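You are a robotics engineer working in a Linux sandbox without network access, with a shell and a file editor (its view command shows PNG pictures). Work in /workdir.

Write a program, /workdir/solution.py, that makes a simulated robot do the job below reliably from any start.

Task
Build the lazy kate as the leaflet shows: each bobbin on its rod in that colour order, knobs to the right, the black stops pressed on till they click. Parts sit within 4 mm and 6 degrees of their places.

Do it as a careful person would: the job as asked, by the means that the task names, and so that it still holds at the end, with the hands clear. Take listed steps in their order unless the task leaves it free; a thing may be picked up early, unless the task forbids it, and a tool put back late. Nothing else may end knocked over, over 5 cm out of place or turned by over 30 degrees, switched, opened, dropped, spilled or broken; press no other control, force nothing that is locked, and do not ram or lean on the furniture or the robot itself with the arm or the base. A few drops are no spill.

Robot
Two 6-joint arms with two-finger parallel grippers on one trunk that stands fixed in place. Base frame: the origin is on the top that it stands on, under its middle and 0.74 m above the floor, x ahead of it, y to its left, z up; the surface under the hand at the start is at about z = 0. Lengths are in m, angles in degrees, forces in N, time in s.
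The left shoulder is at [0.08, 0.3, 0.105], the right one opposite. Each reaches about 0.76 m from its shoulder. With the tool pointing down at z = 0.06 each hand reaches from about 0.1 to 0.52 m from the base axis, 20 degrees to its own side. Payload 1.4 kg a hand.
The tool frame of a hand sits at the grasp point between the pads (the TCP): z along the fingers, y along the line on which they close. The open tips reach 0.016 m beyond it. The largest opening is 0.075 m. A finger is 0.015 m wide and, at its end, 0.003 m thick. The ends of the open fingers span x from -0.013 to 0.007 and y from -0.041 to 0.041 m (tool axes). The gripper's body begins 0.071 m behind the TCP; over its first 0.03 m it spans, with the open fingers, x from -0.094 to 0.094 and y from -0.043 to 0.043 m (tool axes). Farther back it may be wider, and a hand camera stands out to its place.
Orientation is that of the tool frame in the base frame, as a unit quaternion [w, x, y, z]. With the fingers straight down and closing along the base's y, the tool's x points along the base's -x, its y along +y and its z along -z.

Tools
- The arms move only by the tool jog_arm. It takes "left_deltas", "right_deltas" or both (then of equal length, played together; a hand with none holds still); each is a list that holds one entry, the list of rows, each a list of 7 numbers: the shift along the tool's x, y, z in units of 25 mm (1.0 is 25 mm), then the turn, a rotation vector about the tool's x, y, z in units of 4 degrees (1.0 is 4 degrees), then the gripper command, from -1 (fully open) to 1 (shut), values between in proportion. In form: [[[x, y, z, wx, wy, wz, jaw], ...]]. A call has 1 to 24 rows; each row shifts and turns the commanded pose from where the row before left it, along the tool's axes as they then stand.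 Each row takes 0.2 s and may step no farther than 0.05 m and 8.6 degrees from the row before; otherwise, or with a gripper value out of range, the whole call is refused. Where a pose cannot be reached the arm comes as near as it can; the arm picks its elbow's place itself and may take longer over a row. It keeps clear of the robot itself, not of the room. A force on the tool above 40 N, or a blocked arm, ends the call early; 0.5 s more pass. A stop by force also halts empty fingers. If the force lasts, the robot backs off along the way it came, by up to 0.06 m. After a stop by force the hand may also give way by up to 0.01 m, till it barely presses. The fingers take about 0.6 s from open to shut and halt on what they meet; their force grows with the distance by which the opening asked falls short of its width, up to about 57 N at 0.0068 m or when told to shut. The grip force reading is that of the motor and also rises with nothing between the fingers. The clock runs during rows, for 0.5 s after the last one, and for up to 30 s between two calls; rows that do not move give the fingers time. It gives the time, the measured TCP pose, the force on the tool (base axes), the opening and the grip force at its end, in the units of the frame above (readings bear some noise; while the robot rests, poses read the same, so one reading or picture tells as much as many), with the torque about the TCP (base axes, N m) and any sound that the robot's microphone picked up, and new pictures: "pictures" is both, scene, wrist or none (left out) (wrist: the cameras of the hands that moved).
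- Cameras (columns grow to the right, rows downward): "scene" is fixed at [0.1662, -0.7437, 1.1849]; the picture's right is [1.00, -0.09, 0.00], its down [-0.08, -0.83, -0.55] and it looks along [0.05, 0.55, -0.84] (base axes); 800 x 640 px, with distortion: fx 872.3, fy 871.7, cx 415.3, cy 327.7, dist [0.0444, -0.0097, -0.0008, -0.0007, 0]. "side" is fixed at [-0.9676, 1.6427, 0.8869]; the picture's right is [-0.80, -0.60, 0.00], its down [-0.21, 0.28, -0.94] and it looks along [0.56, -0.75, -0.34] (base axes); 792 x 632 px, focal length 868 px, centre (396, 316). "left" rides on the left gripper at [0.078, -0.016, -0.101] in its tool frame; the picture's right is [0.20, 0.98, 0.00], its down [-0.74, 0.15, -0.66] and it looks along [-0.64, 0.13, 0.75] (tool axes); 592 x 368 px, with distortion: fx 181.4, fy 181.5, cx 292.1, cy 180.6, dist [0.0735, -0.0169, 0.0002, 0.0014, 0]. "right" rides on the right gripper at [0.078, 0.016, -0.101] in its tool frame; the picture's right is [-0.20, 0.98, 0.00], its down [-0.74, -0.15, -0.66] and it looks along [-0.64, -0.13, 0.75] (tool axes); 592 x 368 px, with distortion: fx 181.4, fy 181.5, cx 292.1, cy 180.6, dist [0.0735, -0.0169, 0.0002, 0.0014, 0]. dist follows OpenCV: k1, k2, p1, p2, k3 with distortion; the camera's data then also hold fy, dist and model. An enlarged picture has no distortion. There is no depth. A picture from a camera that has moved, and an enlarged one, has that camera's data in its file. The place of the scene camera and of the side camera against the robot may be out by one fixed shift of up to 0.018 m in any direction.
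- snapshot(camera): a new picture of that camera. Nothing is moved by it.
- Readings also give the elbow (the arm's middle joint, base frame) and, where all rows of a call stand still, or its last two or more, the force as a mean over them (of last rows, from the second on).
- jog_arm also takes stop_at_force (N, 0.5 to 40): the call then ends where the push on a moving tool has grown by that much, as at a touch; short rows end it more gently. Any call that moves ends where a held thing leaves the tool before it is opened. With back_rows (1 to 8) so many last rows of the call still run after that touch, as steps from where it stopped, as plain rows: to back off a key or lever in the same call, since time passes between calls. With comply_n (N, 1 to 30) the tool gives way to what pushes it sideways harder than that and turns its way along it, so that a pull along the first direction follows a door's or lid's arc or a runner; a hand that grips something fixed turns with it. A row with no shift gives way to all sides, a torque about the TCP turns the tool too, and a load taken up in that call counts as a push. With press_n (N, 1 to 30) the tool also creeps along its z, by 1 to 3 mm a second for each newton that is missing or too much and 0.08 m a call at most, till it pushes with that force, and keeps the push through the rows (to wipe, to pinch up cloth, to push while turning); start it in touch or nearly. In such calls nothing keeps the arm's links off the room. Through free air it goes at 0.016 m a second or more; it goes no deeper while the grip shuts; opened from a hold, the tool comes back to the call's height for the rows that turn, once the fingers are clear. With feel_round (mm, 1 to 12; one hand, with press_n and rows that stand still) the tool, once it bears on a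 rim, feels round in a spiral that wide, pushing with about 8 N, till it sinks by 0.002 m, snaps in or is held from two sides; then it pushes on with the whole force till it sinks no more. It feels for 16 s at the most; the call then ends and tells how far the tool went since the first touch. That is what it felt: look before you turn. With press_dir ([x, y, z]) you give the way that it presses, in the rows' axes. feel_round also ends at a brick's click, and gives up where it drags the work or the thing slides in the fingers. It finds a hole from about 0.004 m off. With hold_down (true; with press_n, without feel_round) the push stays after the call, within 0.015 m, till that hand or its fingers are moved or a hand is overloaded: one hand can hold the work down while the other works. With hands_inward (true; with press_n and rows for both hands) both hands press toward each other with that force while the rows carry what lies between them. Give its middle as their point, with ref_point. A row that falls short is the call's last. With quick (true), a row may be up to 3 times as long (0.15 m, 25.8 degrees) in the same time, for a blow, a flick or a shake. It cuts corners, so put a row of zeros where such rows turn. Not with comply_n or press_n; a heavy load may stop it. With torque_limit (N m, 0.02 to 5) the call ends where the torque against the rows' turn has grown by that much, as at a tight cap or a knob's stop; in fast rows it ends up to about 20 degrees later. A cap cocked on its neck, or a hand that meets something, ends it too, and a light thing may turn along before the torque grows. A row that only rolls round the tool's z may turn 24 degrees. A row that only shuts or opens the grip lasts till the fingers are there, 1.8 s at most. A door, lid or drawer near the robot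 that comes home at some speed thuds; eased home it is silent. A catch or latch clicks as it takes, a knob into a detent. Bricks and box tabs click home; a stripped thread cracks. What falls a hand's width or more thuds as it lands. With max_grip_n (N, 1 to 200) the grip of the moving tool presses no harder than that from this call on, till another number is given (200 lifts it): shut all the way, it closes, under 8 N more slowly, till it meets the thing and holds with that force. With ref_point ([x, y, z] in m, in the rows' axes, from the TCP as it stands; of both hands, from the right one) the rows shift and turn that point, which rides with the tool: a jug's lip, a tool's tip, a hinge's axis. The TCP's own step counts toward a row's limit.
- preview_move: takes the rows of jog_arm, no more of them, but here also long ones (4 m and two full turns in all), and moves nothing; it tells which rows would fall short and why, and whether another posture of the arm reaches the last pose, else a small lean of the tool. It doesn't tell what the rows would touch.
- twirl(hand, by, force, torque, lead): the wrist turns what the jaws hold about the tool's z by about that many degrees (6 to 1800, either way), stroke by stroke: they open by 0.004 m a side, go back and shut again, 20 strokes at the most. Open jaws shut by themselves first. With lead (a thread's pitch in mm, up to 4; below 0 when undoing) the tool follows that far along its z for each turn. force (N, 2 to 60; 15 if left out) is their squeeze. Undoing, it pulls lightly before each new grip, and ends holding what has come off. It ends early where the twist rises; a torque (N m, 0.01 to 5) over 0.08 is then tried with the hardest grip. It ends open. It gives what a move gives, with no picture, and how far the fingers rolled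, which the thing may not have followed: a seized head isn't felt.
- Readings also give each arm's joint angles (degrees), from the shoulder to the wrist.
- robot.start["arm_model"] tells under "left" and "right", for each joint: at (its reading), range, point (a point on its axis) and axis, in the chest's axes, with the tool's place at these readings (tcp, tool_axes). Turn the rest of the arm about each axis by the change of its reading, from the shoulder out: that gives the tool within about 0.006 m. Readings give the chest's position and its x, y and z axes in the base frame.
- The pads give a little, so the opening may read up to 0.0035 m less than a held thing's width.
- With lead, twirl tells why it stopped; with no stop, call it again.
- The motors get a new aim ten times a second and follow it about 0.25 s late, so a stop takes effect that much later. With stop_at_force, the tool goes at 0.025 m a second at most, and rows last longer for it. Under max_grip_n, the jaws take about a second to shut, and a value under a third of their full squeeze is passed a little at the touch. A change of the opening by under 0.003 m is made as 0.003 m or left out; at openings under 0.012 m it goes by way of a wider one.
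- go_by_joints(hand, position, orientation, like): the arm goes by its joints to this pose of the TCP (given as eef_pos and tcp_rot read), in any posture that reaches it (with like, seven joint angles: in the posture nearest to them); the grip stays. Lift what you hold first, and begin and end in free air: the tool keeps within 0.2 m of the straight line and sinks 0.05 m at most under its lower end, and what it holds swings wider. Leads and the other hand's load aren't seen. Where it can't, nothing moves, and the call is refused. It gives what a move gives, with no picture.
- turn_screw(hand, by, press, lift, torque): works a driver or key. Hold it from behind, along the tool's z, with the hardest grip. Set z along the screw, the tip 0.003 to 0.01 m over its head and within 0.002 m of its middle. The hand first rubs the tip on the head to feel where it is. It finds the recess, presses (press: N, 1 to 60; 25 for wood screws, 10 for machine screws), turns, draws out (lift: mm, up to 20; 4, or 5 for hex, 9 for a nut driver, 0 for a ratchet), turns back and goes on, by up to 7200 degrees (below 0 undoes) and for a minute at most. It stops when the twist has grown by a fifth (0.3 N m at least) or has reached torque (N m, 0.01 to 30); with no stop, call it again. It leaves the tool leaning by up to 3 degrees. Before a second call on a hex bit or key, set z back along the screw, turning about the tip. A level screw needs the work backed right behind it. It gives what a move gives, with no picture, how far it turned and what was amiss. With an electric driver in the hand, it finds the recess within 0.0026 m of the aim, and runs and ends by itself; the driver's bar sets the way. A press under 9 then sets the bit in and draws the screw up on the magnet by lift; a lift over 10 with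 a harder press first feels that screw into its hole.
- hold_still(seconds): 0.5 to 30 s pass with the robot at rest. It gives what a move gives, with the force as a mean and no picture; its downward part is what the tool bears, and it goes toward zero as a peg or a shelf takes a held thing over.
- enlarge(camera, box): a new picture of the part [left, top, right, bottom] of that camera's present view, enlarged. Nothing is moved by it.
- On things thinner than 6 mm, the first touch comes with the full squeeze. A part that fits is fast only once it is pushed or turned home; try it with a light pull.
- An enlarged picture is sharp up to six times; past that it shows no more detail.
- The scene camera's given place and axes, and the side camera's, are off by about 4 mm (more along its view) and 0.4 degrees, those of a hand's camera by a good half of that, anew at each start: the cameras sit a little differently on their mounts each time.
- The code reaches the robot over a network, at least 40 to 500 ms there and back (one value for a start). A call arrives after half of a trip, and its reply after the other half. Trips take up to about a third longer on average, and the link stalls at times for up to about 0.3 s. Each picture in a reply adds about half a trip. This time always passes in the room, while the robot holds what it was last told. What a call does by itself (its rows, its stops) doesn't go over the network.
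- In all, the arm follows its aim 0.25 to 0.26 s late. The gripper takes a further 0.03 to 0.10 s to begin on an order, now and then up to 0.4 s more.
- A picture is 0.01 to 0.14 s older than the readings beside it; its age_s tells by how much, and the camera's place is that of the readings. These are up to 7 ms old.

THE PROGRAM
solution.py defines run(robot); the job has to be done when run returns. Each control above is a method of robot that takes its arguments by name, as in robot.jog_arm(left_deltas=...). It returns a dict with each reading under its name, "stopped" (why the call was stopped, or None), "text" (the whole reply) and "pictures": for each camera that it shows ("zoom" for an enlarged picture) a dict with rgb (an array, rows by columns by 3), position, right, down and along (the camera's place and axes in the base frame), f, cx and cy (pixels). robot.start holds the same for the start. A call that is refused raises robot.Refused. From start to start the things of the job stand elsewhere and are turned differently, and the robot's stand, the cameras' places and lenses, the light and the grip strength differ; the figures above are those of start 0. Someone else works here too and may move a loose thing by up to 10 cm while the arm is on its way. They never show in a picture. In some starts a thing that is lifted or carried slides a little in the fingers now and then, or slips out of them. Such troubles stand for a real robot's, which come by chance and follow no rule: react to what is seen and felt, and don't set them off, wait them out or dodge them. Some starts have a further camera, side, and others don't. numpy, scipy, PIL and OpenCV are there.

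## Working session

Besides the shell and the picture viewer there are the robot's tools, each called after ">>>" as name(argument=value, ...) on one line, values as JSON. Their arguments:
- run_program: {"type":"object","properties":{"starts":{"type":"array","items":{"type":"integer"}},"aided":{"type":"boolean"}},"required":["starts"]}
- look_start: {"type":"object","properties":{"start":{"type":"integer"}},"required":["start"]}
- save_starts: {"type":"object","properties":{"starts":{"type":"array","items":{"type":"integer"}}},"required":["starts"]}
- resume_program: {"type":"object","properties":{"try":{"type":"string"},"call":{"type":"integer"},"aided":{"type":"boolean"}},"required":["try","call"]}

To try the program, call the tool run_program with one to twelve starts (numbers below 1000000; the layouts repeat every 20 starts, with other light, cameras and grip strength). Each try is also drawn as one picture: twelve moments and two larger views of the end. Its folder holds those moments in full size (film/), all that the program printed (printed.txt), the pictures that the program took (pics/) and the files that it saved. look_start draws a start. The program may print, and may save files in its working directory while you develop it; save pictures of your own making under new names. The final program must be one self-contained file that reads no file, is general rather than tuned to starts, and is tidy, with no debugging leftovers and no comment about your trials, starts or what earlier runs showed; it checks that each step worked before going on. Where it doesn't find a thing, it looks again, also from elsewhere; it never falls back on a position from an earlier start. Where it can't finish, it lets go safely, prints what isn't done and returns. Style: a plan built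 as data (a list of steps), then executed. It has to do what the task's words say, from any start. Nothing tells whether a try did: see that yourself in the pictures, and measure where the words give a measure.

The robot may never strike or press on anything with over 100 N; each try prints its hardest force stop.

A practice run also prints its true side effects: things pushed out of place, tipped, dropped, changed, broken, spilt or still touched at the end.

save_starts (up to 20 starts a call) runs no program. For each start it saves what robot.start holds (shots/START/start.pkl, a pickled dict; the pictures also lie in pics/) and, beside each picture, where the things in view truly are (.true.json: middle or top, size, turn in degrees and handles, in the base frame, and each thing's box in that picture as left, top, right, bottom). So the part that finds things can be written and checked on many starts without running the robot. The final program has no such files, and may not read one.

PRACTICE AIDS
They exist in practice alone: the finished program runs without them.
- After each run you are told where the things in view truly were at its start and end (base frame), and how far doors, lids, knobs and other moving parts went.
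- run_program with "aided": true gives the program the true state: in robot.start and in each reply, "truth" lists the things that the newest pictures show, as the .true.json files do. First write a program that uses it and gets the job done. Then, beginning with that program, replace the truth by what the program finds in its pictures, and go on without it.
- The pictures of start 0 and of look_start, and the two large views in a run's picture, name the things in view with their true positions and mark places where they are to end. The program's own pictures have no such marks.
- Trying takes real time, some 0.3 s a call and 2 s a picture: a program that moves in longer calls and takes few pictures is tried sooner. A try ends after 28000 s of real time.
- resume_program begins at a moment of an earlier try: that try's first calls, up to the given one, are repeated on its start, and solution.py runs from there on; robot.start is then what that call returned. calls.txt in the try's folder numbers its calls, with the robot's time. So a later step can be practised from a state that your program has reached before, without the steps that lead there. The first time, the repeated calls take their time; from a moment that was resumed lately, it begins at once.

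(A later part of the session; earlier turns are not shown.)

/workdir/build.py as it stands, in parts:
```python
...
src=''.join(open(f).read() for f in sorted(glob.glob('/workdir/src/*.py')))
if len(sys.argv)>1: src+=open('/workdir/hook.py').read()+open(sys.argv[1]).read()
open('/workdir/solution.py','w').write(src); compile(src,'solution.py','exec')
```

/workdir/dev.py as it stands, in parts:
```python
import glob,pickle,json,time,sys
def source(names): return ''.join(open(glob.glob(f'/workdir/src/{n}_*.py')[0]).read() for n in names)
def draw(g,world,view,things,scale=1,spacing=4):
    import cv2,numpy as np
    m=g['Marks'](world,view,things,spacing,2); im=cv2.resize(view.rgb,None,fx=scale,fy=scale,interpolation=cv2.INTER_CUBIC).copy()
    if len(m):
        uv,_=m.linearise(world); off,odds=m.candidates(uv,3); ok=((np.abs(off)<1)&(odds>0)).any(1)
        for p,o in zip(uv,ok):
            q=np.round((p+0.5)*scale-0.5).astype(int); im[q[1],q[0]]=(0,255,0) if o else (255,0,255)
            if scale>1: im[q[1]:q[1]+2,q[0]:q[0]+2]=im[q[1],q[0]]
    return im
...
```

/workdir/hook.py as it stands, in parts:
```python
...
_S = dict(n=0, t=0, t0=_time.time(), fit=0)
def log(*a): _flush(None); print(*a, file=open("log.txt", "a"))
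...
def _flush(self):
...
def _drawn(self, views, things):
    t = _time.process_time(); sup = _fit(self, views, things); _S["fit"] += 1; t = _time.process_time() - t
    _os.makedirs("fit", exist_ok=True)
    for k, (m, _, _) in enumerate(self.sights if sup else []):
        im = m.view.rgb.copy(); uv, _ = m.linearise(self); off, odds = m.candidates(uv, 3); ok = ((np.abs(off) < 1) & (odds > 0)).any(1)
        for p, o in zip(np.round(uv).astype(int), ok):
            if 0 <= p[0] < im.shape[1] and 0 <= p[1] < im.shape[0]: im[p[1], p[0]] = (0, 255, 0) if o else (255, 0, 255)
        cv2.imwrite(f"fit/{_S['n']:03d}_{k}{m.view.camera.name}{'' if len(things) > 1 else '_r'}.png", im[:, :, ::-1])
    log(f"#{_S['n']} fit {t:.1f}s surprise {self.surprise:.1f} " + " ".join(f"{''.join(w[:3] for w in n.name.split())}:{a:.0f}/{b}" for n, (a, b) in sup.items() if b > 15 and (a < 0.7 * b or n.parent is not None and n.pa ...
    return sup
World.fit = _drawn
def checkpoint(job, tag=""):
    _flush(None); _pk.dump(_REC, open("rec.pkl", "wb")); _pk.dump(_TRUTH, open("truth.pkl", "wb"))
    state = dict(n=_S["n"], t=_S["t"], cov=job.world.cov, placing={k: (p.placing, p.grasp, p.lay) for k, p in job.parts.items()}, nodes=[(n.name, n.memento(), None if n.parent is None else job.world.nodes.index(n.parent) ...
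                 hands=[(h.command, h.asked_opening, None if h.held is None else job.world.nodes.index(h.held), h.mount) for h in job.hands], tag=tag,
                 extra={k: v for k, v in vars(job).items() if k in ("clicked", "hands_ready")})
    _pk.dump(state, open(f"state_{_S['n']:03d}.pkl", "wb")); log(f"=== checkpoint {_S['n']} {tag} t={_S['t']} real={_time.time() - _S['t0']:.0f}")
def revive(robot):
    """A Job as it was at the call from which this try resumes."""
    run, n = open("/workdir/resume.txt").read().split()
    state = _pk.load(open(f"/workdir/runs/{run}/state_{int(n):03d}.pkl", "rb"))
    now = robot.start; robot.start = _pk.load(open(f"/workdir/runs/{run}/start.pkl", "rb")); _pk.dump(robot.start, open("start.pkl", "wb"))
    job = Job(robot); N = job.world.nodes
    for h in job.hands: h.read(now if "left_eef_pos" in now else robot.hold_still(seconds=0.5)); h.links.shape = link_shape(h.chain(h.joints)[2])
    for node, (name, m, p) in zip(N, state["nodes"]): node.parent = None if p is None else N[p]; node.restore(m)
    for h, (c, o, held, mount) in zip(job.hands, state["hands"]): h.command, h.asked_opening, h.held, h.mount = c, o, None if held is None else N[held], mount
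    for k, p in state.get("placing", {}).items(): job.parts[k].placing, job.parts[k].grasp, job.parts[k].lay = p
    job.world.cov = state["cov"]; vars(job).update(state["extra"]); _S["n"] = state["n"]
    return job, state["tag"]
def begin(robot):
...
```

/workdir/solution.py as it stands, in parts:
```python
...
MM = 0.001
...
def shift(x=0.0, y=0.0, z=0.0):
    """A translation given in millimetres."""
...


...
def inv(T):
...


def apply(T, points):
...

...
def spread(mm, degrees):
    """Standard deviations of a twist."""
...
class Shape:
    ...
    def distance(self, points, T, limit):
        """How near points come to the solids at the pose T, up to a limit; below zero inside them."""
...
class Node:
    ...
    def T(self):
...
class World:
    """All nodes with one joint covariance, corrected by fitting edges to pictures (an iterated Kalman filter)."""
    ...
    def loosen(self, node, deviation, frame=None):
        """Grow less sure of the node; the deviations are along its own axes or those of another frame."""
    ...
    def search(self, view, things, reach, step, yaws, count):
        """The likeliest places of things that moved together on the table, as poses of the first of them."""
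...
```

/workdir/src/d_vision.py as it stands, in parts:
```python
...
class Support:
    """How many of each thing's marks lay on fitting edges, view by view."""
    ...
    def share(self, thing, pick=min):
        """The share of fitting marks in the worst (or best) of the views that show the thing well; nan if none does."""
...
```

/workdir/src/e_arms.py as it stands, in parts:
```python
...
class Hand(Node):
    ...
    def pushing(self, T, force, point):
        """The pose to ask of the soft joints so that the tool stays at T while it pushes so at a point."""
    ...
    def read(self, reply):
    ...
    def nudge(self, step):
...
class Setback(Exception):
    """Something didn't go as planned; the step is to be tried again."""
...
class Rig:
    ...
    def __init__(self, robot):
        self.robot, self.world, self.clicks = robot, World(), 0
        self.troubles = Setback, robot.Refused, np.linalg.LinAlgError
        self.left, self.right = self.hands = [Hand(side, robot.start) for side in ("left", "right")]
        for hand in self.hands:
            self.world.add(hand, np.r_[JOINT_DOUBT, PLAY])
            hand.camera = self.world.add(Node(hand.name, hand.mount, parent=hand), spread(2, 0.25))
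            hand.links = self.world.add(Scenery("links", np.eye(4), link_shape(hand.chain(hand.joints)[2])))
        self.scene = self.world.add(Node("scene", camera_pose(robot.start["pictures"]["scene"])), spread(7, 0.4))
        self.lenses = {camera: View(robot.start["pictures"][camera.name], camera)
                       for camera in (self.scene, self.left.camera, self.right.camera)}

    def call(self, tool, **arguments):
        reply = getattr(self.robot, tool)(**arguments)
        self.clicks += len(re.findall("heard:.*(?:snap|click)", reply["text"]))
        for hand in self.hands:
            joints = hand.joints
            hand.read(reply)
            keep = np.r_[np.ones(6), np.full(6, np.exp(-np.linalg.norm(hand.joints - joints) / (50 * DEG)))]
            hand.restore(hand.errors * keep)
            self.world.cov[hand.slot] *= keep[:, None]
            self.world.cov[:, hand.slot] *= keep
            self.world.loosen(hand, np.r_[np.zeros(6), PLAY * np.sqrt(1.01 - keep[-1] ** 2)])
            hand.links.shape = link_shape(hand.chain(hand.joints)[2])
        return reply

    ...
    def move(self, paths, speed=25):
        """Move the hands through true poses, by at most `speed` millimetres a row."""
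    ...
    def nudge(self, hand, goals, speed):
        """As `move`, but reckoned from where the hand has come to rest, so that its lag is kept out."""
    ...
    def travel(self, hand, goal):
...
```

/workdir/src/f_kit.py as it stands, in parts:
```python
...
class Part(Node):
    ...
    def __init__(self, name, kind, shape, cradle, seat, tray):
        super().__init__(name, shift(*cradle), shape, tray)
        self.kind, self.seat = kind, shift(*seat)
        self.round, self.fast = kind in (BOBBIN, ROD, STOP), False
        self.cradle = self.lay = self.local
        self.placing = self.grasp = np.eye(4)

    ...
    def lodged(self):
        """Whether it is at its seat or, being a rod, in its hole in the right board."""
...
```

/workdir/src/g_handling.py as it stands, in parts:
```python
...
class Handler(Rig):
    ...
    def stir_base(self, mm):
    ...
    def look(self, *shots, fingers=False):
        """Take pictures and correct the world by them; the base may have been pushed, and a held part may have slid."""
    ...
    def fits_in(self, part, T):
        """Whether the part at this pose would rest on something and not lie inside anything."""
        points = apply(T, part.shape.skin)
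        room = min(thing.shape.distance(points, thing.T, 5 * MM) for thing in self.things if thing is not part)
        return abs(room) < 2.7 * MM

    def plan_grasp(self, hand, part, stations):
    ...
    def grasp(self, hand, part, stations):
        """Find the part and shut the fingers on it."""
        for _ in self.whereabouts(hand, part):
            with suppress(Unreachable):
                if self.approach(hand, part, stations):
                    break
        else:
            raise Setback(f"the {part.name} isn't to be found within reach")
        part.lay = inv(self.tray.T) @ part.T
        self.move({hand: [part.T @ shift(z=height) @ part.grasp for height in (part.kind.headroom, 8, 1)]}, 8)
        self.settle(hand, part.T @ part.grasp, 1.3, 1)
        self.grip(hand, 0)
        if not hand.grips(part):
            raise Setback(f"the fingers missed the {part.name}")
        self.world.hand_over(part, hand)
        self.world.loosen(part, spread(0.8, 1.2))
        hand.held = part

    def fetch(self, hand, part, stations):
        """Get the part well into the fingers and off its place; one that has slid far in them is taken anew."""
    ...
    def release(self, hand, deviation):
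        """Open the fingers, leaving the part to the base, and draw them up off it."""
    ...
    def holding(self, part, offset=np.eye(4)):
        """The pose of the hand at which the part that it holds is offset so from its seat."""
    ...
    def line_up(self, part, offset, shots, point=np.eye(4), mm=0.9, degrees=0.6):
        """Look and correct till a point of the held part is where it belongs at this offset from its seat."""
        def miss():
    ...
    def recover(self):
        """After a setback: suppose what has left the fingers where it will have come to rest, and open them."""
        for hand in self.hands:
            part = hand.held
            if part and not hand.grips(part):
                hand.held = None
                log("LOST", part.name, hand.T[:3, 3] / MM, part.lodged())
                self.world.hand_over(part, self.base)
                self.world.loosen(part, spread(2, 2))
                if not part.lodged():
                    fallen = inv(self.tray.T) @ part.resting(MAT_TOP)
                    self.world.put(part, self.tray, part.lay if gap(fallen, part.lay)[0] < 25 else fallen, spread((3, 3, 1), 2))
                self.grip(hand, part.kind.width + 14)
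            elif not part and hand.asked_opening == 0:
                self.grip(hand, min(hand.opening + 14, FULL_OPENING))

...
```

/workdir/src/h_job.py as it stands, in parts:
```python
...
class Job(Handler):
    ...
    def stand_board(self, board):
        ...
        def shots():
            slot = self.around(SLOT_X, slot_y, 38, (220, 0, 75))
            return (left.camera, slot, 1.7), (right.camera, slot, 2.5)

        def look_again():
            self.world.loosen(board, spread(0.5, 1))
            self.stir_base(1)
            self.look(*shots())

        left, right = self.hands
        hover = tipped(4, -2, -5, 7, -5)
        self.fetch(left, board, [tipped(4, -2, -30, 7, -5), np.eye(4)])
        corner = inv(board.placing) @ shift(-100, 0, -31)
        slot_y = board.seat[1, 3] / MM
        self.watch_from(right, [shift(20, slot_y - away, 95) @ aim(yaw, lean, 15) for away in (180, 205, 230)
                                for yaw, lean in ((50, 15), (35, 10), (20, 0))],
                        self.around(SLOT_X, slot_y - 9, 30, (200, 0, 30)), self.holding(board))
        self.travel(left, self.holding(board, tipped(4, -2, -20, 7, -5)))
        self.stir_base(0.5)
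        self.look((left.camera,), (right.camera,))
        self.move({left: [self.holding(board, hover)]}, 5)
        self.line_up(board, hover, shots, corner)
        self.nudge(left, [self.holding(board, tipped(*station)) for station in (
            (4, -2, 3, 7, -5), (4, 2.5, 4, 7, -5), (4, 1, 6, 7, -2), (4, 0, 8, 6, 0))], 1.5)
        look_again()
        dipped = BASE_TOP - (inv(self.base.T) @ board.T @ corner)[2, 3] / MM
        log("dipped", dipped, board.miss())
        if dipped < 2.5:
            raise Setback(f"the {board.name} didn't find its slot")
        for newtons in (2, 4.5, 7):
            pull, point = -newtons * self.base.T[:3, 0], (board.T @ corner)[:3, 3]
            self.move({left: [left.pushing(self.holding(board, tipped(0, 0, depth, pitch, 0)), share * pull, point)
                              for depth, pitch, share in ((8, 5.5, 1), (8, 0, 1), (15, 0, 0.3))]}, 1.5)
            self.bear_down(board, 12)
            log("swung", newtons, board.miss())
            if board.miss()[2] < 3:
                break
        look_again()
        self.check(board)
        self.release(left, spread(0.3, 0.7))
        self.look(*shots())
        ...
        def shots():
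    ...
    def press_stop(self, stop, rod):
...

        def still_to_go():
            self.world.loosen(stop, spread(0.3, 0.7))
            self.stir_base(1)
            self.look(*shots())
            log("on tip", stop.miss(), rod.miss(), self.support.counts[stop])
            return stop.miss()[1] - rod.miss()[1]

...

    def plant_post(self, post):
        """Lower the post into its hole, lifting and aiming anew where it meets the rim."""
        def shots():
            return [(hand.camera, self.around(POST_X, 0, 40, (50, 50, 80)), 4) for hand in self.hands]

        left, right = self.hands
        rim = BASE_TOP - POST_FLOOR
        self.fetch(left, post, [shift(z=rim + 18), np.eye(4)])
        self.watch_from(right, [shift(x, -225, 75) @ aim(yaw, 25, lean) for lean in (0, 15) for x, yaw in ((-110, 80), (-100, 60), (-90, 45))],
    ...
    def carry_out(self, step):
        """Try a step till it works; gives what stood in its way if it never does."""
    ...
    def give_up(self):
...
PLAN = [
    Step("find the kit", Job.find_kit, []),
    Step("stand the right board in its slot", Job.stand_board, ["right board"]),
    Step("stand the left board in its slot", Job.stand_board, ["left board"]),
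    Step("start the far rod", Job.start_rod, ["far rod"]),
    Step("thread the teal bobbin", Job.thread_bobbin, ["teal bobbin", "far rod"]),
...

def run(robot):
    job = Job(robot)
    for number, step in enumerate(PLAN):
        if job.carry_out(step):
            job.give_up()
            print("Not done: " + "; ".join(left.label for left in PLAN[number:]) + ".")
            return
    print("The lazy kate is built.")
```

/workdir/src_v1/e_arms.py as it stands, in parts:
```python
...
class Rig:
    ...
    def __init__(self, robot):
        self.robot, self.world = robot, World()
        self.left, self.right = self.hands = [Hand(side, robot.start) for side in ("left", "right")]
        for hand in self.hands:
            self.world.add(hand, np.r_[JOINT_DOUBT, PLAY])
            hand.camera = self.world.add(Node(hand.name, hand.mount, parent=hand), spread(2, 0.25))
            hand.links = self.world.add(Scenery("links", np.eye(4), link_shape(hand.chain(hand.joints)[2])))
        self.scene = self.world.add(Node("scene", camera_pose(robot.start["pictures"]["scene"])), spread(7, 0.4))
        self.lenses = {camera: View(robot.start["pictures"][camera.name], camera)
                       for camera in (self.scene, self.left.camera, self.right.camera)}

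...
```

```bash
cd /workdir && cat fake.py && python3 - <<'E'
def sub(p,a,b):
    s=open(p).read(); assert a in s,(p,a); open(p,'w').write(s.replace(a,b))
G='/workdir/src/g_handling.py'; H='/workdir/src/h_job.py'; A='/workdir/src/e_arms.py'
sub(G,'''        """Whether the part at this pose would rest on something and not lie inside anything."""
        points = apply(T, part.shape.skin)
        room = min(thing.shape.distance(points, thing.T, 5 * MM) for thing in self.things if thing is not part)
        return abs(room) < 2.7 * MM
''','''        """Whether the part at this pose would rest on something and not lie inside anything."""
        skin, middle = (min(thing.shape.distance(points, thing.T, 5 * MM) for thing in self.things if thing is not part) / MM
                        for points in (apply(T, part.shape.skin), apply(T, [part.shape.solids[0][1]])))
        return -4.5 < skin < 2.7 and middle > 0
''')
sub(G,'''        part.lay = inv(self.tray.T) @ part.T
''','''        if not part.lodged():
            part.lay = inv(self.tray.T) @ part.T
''')
sub(A,'self.robot, self.world, self.clicks = robot, World(), 0','self.robot, self.world = robot, World()')
sub(A,'''        self.clicks += len(re.findall("heard:.*(?:snap|click)", reply["text"]))
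        for hand in self.hands:
''','''        for hand in self.hands:
            if hand.held and re.search("heard:.*(snap|click)", reply["text"]):
                hand.held.clicked = True
''')
sub('/workdir/src/f_kit.py','self.round, self.fast =','self.round, self.clicked =')
s=open(H).read()
old=s[s.index('        def still_to_go():'):s.index('        for hand in self.hands:\n            if hand.held:\n                self.release(hand, spread(0.7')]
new='''        left, right = self.hands
        if not stop.clicked:
            if right.held is not rod:
                self.grasp(right, rod, [np.eye(4)])
                self.stir_base(1)
            if left.held is not stop and stop.lodged():
                self.grasp(left, stop, [np.eye(4)])
            if not stop.lodged():
                self.fetch(left, stop, [shift(y=35), np.eye(4)])
                self.travel(left, self.holding(stop, shift(y=35)))
                self.look((left.camera,), *shots())
                self.move({left: [self.holding(stop, shift(y=18))]}, 5)
                self.line_up(stop, shift(y=18), shots)
            self.nudge(left, [self.holding(stop, shift(y=2))], 2)
            self.world.loosen(stop, spread(0.3, 0.7))
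            self.stir_base(1)
            self.look(*shots())
            log("on tip", stop.miss(), rod.miss(), self.support.counts[stop])
            if stop.miss()[1] - rod.miss()[1] < 10:
                self.squeeze(stop, rod)
        if not stop.clicked:
            self.move({left: [self.holding(stop, shift(y=30))]}, 4)
            raise Setback(f"the {stop.name} didn't click")
'''
s=s.replace(old,new)
s=s.replace('''    def plant_post(self''','''    def squeeze(self, stop, rod):
        """Push the stop and the rod against each other, harder and harder till the click, and ease off."""
        places = {self.left: self.holding(stop, shift(y=2)), self.right: self.holding(rod)}
        for newtons in range(8, 29, 4):
            paths = {hand: [hand.pushing(places[hand], sign * newtons * self.base.T[:3, 1], hand.held.T[:3, 3])] * 2
                     for hand, sign in zip(self.hands, (-1, 1))}
            if stop.clicked or not self.move(paths, 6):
                break
        self.move({self.left: [self.holding(stop)], self.right: [self.holding(rod)]}, 10)

    def plant_post(self''')
open(H,'w').write(s)

h=open('/workdir/hook.py').read()
h=h.replace('''if sup else []''','''if sup.counts else []''')
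old=h[h.index('''    log(f"#{_S['n']} fit'''):h.index('    return sup')]
h=h.replace(old,'''    log(f"#{_S['n']} fit {t:.1f}s surprise {self.surprise:.1f} " + " ".join(f"{''.join(w[:3] for w in n.name.split())}:" + ",".join(f"{a}/{b}" for a, b in c if b) for n, c in sup.counts.items() if sum(b for _, b in c) > 15 and (sup.share(n) < 0.7 or n.parent is not None and n.parent.name != 'tray' or n.name == 'base')))
''')
h=h.replace('''def checkpoint(job, tag=""):
    _flush(None); _pk.dump(_REC, open("rec.pkl", "wb")); _pk.dump(_TRUTH, open("truth.pkl", "wb"))
''','''_look = Handler.look
def _kept(self, *shots, **kw):
    _os.makedirs("looks", exist_ok=True); _pk.dump(dict(_state(self, ""), cameras=[s[0].name for s in shots]), open(f"looks/look_{_S['n'] + len(shots):03d}.pkl", "wb"))
    _look(self, *shots, **kw)
Handler.look = _kept
def _state(job, tag):
''')
h=h.replace('''    state = dict(n=_S["n"]''','''    return dict(clicked={k: p.clicked for k, p in job.parts.items()}, n=_S["n"]''')
h=h.replace('''    _pk.dump(state, open(f"state_''','''def checkpoint(job, tag=""):
    _flush(None); _pk.dump(_REC, open("rec.pkl", "wb")); _pk.dump(_TRUTH, open("truth.pkl", "wb"))
    _pk.dump(_state(job, tag), open(f"state_''')
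h=h.replace('''    job.world.cov = state["cov"];''','''    for k, c in state.get("clicked", {}).items(): job.parts[k].clicked = c
    job.world.cov = state["cov"];''')
open('/workdir/hook.py','w').write(h)
open('/workdir/x3.py','w').write('''def run(robot):
    import traceback
    j, tag = begin(robot)
    first = 0 if tag is None else int(tag.split()[0]) + 1
    for k, step in enumerate(PLAN):
        if k < first: continue
        try:
            if j.carry_out(step):
                checkpoint(j, f"{k - 1} failed"); j.give_up(); print("NOT DONE from", step.label); _flush(None); return
        except Exception as e:
            log("FAILED", k, traceback.format_exc()); print("failed", k, e); checkpoint(j, f"{k - 1} crashed"); return
        checkpoint(j, f"{k} {step.label}")
    print("built")
''')
open('/workdir/build.py','w').write('''import sys,glob,re
src=''.join(open(f).read() for f in sorted(glob.glob('/workdir/src/*.py')))
if len(sys.argv)>1: src+=open('/workdir/hook.py').read()+open(sys.argv[1]).read()
else: src=''.join(l for l in src.splitlines(True) if not re.match(r'\\s*log\\(',l) and not l.rstrip().endswith('# dev'))
open('/workdir/solution.py','w').write(src); compile(src,'solution.py','exec')
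''')
E
python3 build.py && wc -l solution.py; python3 -m pyflakes solution.py 2>&1 | head; python3 build.py x3.py; grep -ho "heard: [a-z ]*" runs/01[34]*/log.txt | sort | uniq -c;  grep -h "^on tip" runs/014*/log.txt | tr -d '[]' | awk '{printf "%.1f ", $4-$10}'
```

```text
"kinematic stand-in: checks reach and clearance of the whole plan"
from dev import *; import common
exec(''.join(open(f).read() for f in sorted(glob.glob('/workdir/src/*.py'))))
np.set_printoptions(precision=0,suppress=True,linewidth=200)
log=lambda *a: r.notes.append(a[:2]) if a[0]=='threaded' else r.notes.append((a[1],a[2],a[3].round().astype(int).tolist())) if a[0]=='watch' else 0; checkpoint=lambda *a: None
class Fake:
    class Refused(Exception): pass
    def __init__(s,i): s.start=common.start(i); s.state=dict(s.start); s.t=0; s.worst={}; s.n=0; s.pics=0
    def jog_arm(s,**kw):
        j=s.job; s.n+=1; T={h:h.reading for h in j.hands if h.name+'_deltas' in kw}; N=len(kw[list(T)[0].name+'_deltas'][0]); s.t+=0.7+0.2*N; kept={h:h.local for h in j.hands}
        for k in range(N):
            for h in T:
                r=np.array(kw[h.name+'_deltas'][0][k]); assert np.linalg.norm(r[:3])<=2 and np.linalg.norm(r[3:6])*4<=8.6,r
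                T[h]=T[h]@twist_pose(r[:6]*spread(25,4)); h.local=T[h]
            for h in T:
                w=(1-kw[h.name+'_deltas'][0][k][6])*37.5
                if w<1: w=h.held.kind.width if h.held else min(j.parts.values(),key=lambda p: np.linalg.norm(p.T[:3,3]-h.T[:3,3])+(p.kind is BASE)).kind.width
                s.state[h.name+'_grip_width']=w*MM; held,h.held=h.held,None
                near=[p for p in j.parts.values() if np.linalg.norm(p.T[:3,3]-h.T[:3,3])<0.06 and w<=(p.kind.width or 0)+1]
                c=j.clearance(h,T[h],[held]+near,w); h.held=held
                if c<-1.5 and c<s.worst.get(h.name,[0,99])[1]-2:
                    P=apply(T[h],gripper_shape(round(w)).skin); s.notes.append((s.n,h.name,[(n.name,round(d)) for n in j.world.nodes if n.shape is not None and n not in [h,h.links,held]+near for d in [n.shape.distance(P,n.T,0)/MM] if d<-1]))
                o=s.worst.setdefault(h.name,[99,99]); o[0]=min(o[0],h.slack(T[h])); o[1]=min(o[1],c)
        for h in T:
            q=np.zeros(7); q[JOINTS]=np.degrees(h.solve(T[h])); x,y,z,w=Rotation.from_matrix(T[h][:3,:3]).as_quat()
            s.state.update({h.name+'_eef_pos':T[h][:3,3],h.name+'_tcp_rot':[w,x,y,z],h.name+'_joint angles':q})
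        return dict(s.state,stopped=None,text='')
_plan=Job.plan_grasp
def plan(self,hand,part,st):
    g,a,b=_plan(self,hand,part,st); k=part.kind; idx=lambda L,T:[i for i,U in enumerate(L) if U is T][0]
    self.robot.notes.append(f"{part.name}:g{idx(k.grasps,g)},{idx(k.turns,a)},{idx(k.turns,b)}"); return g,a,b
Job.plan_grasp=plan
def look(self,*shots,**k): self.robot.pics+=len(shots); self.support={t:(90,100) for t in self.things}
_push=Hand.pushing
def push(self,T,f,p):
    if 19<np.linalg.norm(f)<21 or abs(f[2])>5: r.notes.append(('push slack',self.name,round(self.slack(_push(self,T,f,p)))))
    if np.linalg.norm(f)>19: r.job.clicks+=1
    return T
Hand.pushing=push
Job.check=lambda *a,**k: None
Job.hang=lambda *a: None
Job.look=look
for i in map(int,sys.argv[1:]):
    r=Fake(i); j=r.job=Job(r); b=[t for t in common.truth(i) if t['name']=='lazy kate base'][0]['centre']; print('start',i,b)
    j.world.search=lambda *a: [(1,pose([b[0],b[1],0]))]; j.world.fit=lambda *a: {t:(90,100) for t in j.things}
    for st in PLAN:
        t=time.time(); r.worst={}; r.notes=[]
        try: st.action(j,*[j.parts[n] for n in st.parts])
        except Setback as e: print('   SETBACK',e,r.notes); break
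        print('  ',st.action.__name__,r.notes,{k:np.array(v) for k,v in r.worst.items()},'cpu %.1f'%(time.time()-t),'sim %.0f calls %d pics %d'%(r.t,r.n,r.pics))
1729 solution.py
python3.13: No module named pyflakes
     57 heard: snap
8.6 7.9 4.7 5.9 4.9 3.8 5.7 3.5 3.5 4.0 4.7 4.5 8.8 6.0 6.7 8.1 5.1 4.2 4.9 3.7 5.7 8.0 3.9 4.2 5.6 4.8 3.6 3.5 3.8 6.5 
```

```bash
cd /workdir && python3 - <<'E'
s=open('fake.py').read()
s=s.replace("r.notes.append((a[1],a[2],a[3].round().astype(int).tolist())) if a[0]=='watch' else 0","0")
s=s.replace("self.support={t:(90,100) for t in self.things}","self.support=good(self.things)")
s=s.replace("def look(self","def good(things):\n    S=Support()\n    for t in things: S.counts[t]=[(90,100)]\n    return S\ndef look(self")
s=s.replace("r.job.clicks+=1","self.held.clicked=True").replace("Job.hang=lambda *a: None\n","")
s=s.replace("{t:(90,100) for t in j.things}","good(j.things)")
open('fake.py','w').write(s)
E
export OMP_NUM_THREADS=1 OPENBLAS_NUM_THREADS=1; (python3 fake.py 0 1 10 > f1.txt 2>&1 &  python3 fake.py 14 9 13 > f2.txt 2>&1; wait); cat f1.txt f2.txt | grep -E "start [0-9]|SETBACK|look_over|Error|File|plant" | cut -c1-220; sed -n 1,19p f1.txt | cut -c1-200
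```

```text
start 0 [0.315, 0.005, 0.018]
   plant_post ['post:g0,0,0', ('push slack', 'left', 42)] {'left': array([5., 6.]), 'right': array([20., 10.])} cpu 3.7 sim 360 calls 180 pics 159
   look_over [] {'left': array([18., 14.]), 'right': array([12., 14.])} cpu 1.6 sim 369 calls 182 pics 162
start 1 [0.265, -0.045, 0.018]
   plant_post ['post:g0,0,0', ('push slack', 'left', 43)] {'left': array([8., 6.]), 'right': array([10., 10.])} cpu 4.2 sim 370 calls 182 pics 159
   look_over [] {'left': array([17., 14.]), 'right': array([ 3., 14.])} cpu 1.2 sim 379 calls 184 pics 162
start 10 [0.315, -0.045, 0.018]
   plant_post ['post:g0,0,0', ('push slack', 'left', 41)] {'left': array([5., 6.]), 'right': array([13., 10.])} cpu 5.3 sim 367 calls 182 pics 159
   look_over [] {'left': array([17., 14.]), 'right': array([ 5., 14.])} cpu 1.9 sim 376 calls 184 pics 162
start 14 [0.315, -0.095, 0.018]
   plant_post ['post:g0,0,0', ('push slack', 'left', 38)] {'left': array([7., 6.]), 'right': array([13., 10.])} cpu 5.0 sim 366 calls 181 pics 159
   look_over [] {'left': array([15., 14.]), 'right': array([ 5., 14.])} cpu 2.0 sim 376 calls 183 pics 162
start 9 [0.315, 0.105, 0.018]
   plant_post ['post:g3,0,0', ('push slack', 'left', 27)] {'left': array([5., 6.]), 'right': array([32., 10.])} cpu 4.0 sim 363 calls 181 pics 159
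   look_over [] {'left': array([10., 14.]), 'right': array([15., 14.])} cpu 1.6 sim 371 calls 183 pics 162
start 13 [0.315, 0.055, 0.018]
   plant_post ['post:g3,0,0', ('push slack', 'left', 26)] {'left': array([3., 6.]), 'right': array([27., 10.])} cpu 3.5 sim 361 calls 180 pics 159
   look_over [] {'left': array([ 8., 14.]), 'right': array([17., 14.])} cpu 1.1 sim 370 calls 182 pics 162
start 0 [0.315, 0.005, 0.018]
   find_kit [] {'left': array([ 5., 14.]), 'right': array([ 6., 14.])} cpu 1.9 sim 13 calls 4 pics 8
   stand_board ['right board:g0,0,0', ('push slack', 'left', 23)] {'left': array([14.,  6.]), 'right': array([20., 14.])} cpu 3.9 sim 46 calls 18 pics 21
   stand_board ['left board:g0,0,0', ('push slack', 'left', 33)] {'left': array([14.,  6.]), 'right': array([32., 14.])} cpu 3.8 sim 79 calls 31 pics 34
   start_rod ['far rod:g4,0,0'] {'right': array([3., 4.]), 'left': array([21., 14.])} cpu 2.6 sim 96 calls 39 pics 43
   thread_bobbin ['teal bobbin:g0,0,0', ('threaded', 10)] {'left': array([22.,  6.]), 'right': array([26., 14.])} cpu 3.4 sim 121 calls 51 pics 55
   push_home [] {'left': array([28., 10.]), 'right': array([19., -1.])} cpu 1.0 sim 133 calls 58 pics 61
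   start_rod ['middle rod:g1,0,0'] {'right': array([6., 4.]), 'left': array([24., 14.])} cpu 2.5 sim 153 calls 66 pics 70
   thread_bobbin ['yellow bobbin:g0,0,0', ('threaded', 15)] {'left': array([22.,  6.]), 'right': array([31., 14.])} cpu 2.4 sim 178 calls 78 pics 82
   push_home [] {'left': array([32., 10.]), 'right': array([29., -0.])} cpu 1.1 sim 190 calls 85 pics 88
   start_rod ['near rod:g1,0,0'] {'right': array([8., 4.]), 'left': array([22., 14.])} cpu 3.2 sim 209 calls 93 pics 97
   thread_bobbin ['red bobbin:g0,0,0', ('threaded', 15)] {'left': array([18.,  6.]), 'right': array([31., 14.])} cpu 4.4 sim 235 calls 105 pics 109
   push_home [] {'left': array([34., 11.]), 'right': array([32., -0.])} cpu 1.7 sim 247 calls 112 pics 115
   press_stop ['far rod:g1,0,0', 'far stop:g0,0,1', ('push slack', 'left', 46), ('push slack', 'right', 41)] {'right': array([23., -1.]), 'left': array([12.,  2.])} cpu 5.3 sim 275 calls 130 pics 126
   press_stop ['middle rod:g1,0,0', 'middle stop:g0,0,0', ('push slack', 'left', 44), ('push slack', 'right', 49)] {'right': array([23., -1.]), 'left': array([8., 2.])} cpu 3.6 sim 304 calls 148 pics 
   press_stop ['near rod:g1,0,0', 'near stop:g2,0,0', ('push slack', 'left', 52), ('push slack', 'right', 55)] {'right': array([29., -1.]), 'left': array([6., 3.])} cpu 3.5 sim 332 calls 166 pics 148
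   plant_post ['post:g0,0,0', ('push slack', 'left', 42)] {'left': array([5., 6.]), 'right': array([20., 10.])} cpu 3.7 sim 360 calls 180 pics 159
   look_over [] {'left': array([18., 14.]), 'right': array([12., 14.])} cpu 1.6 sim 369 calls 182 pics 162
start 1 [0.265, -0.045, 0.018]
```

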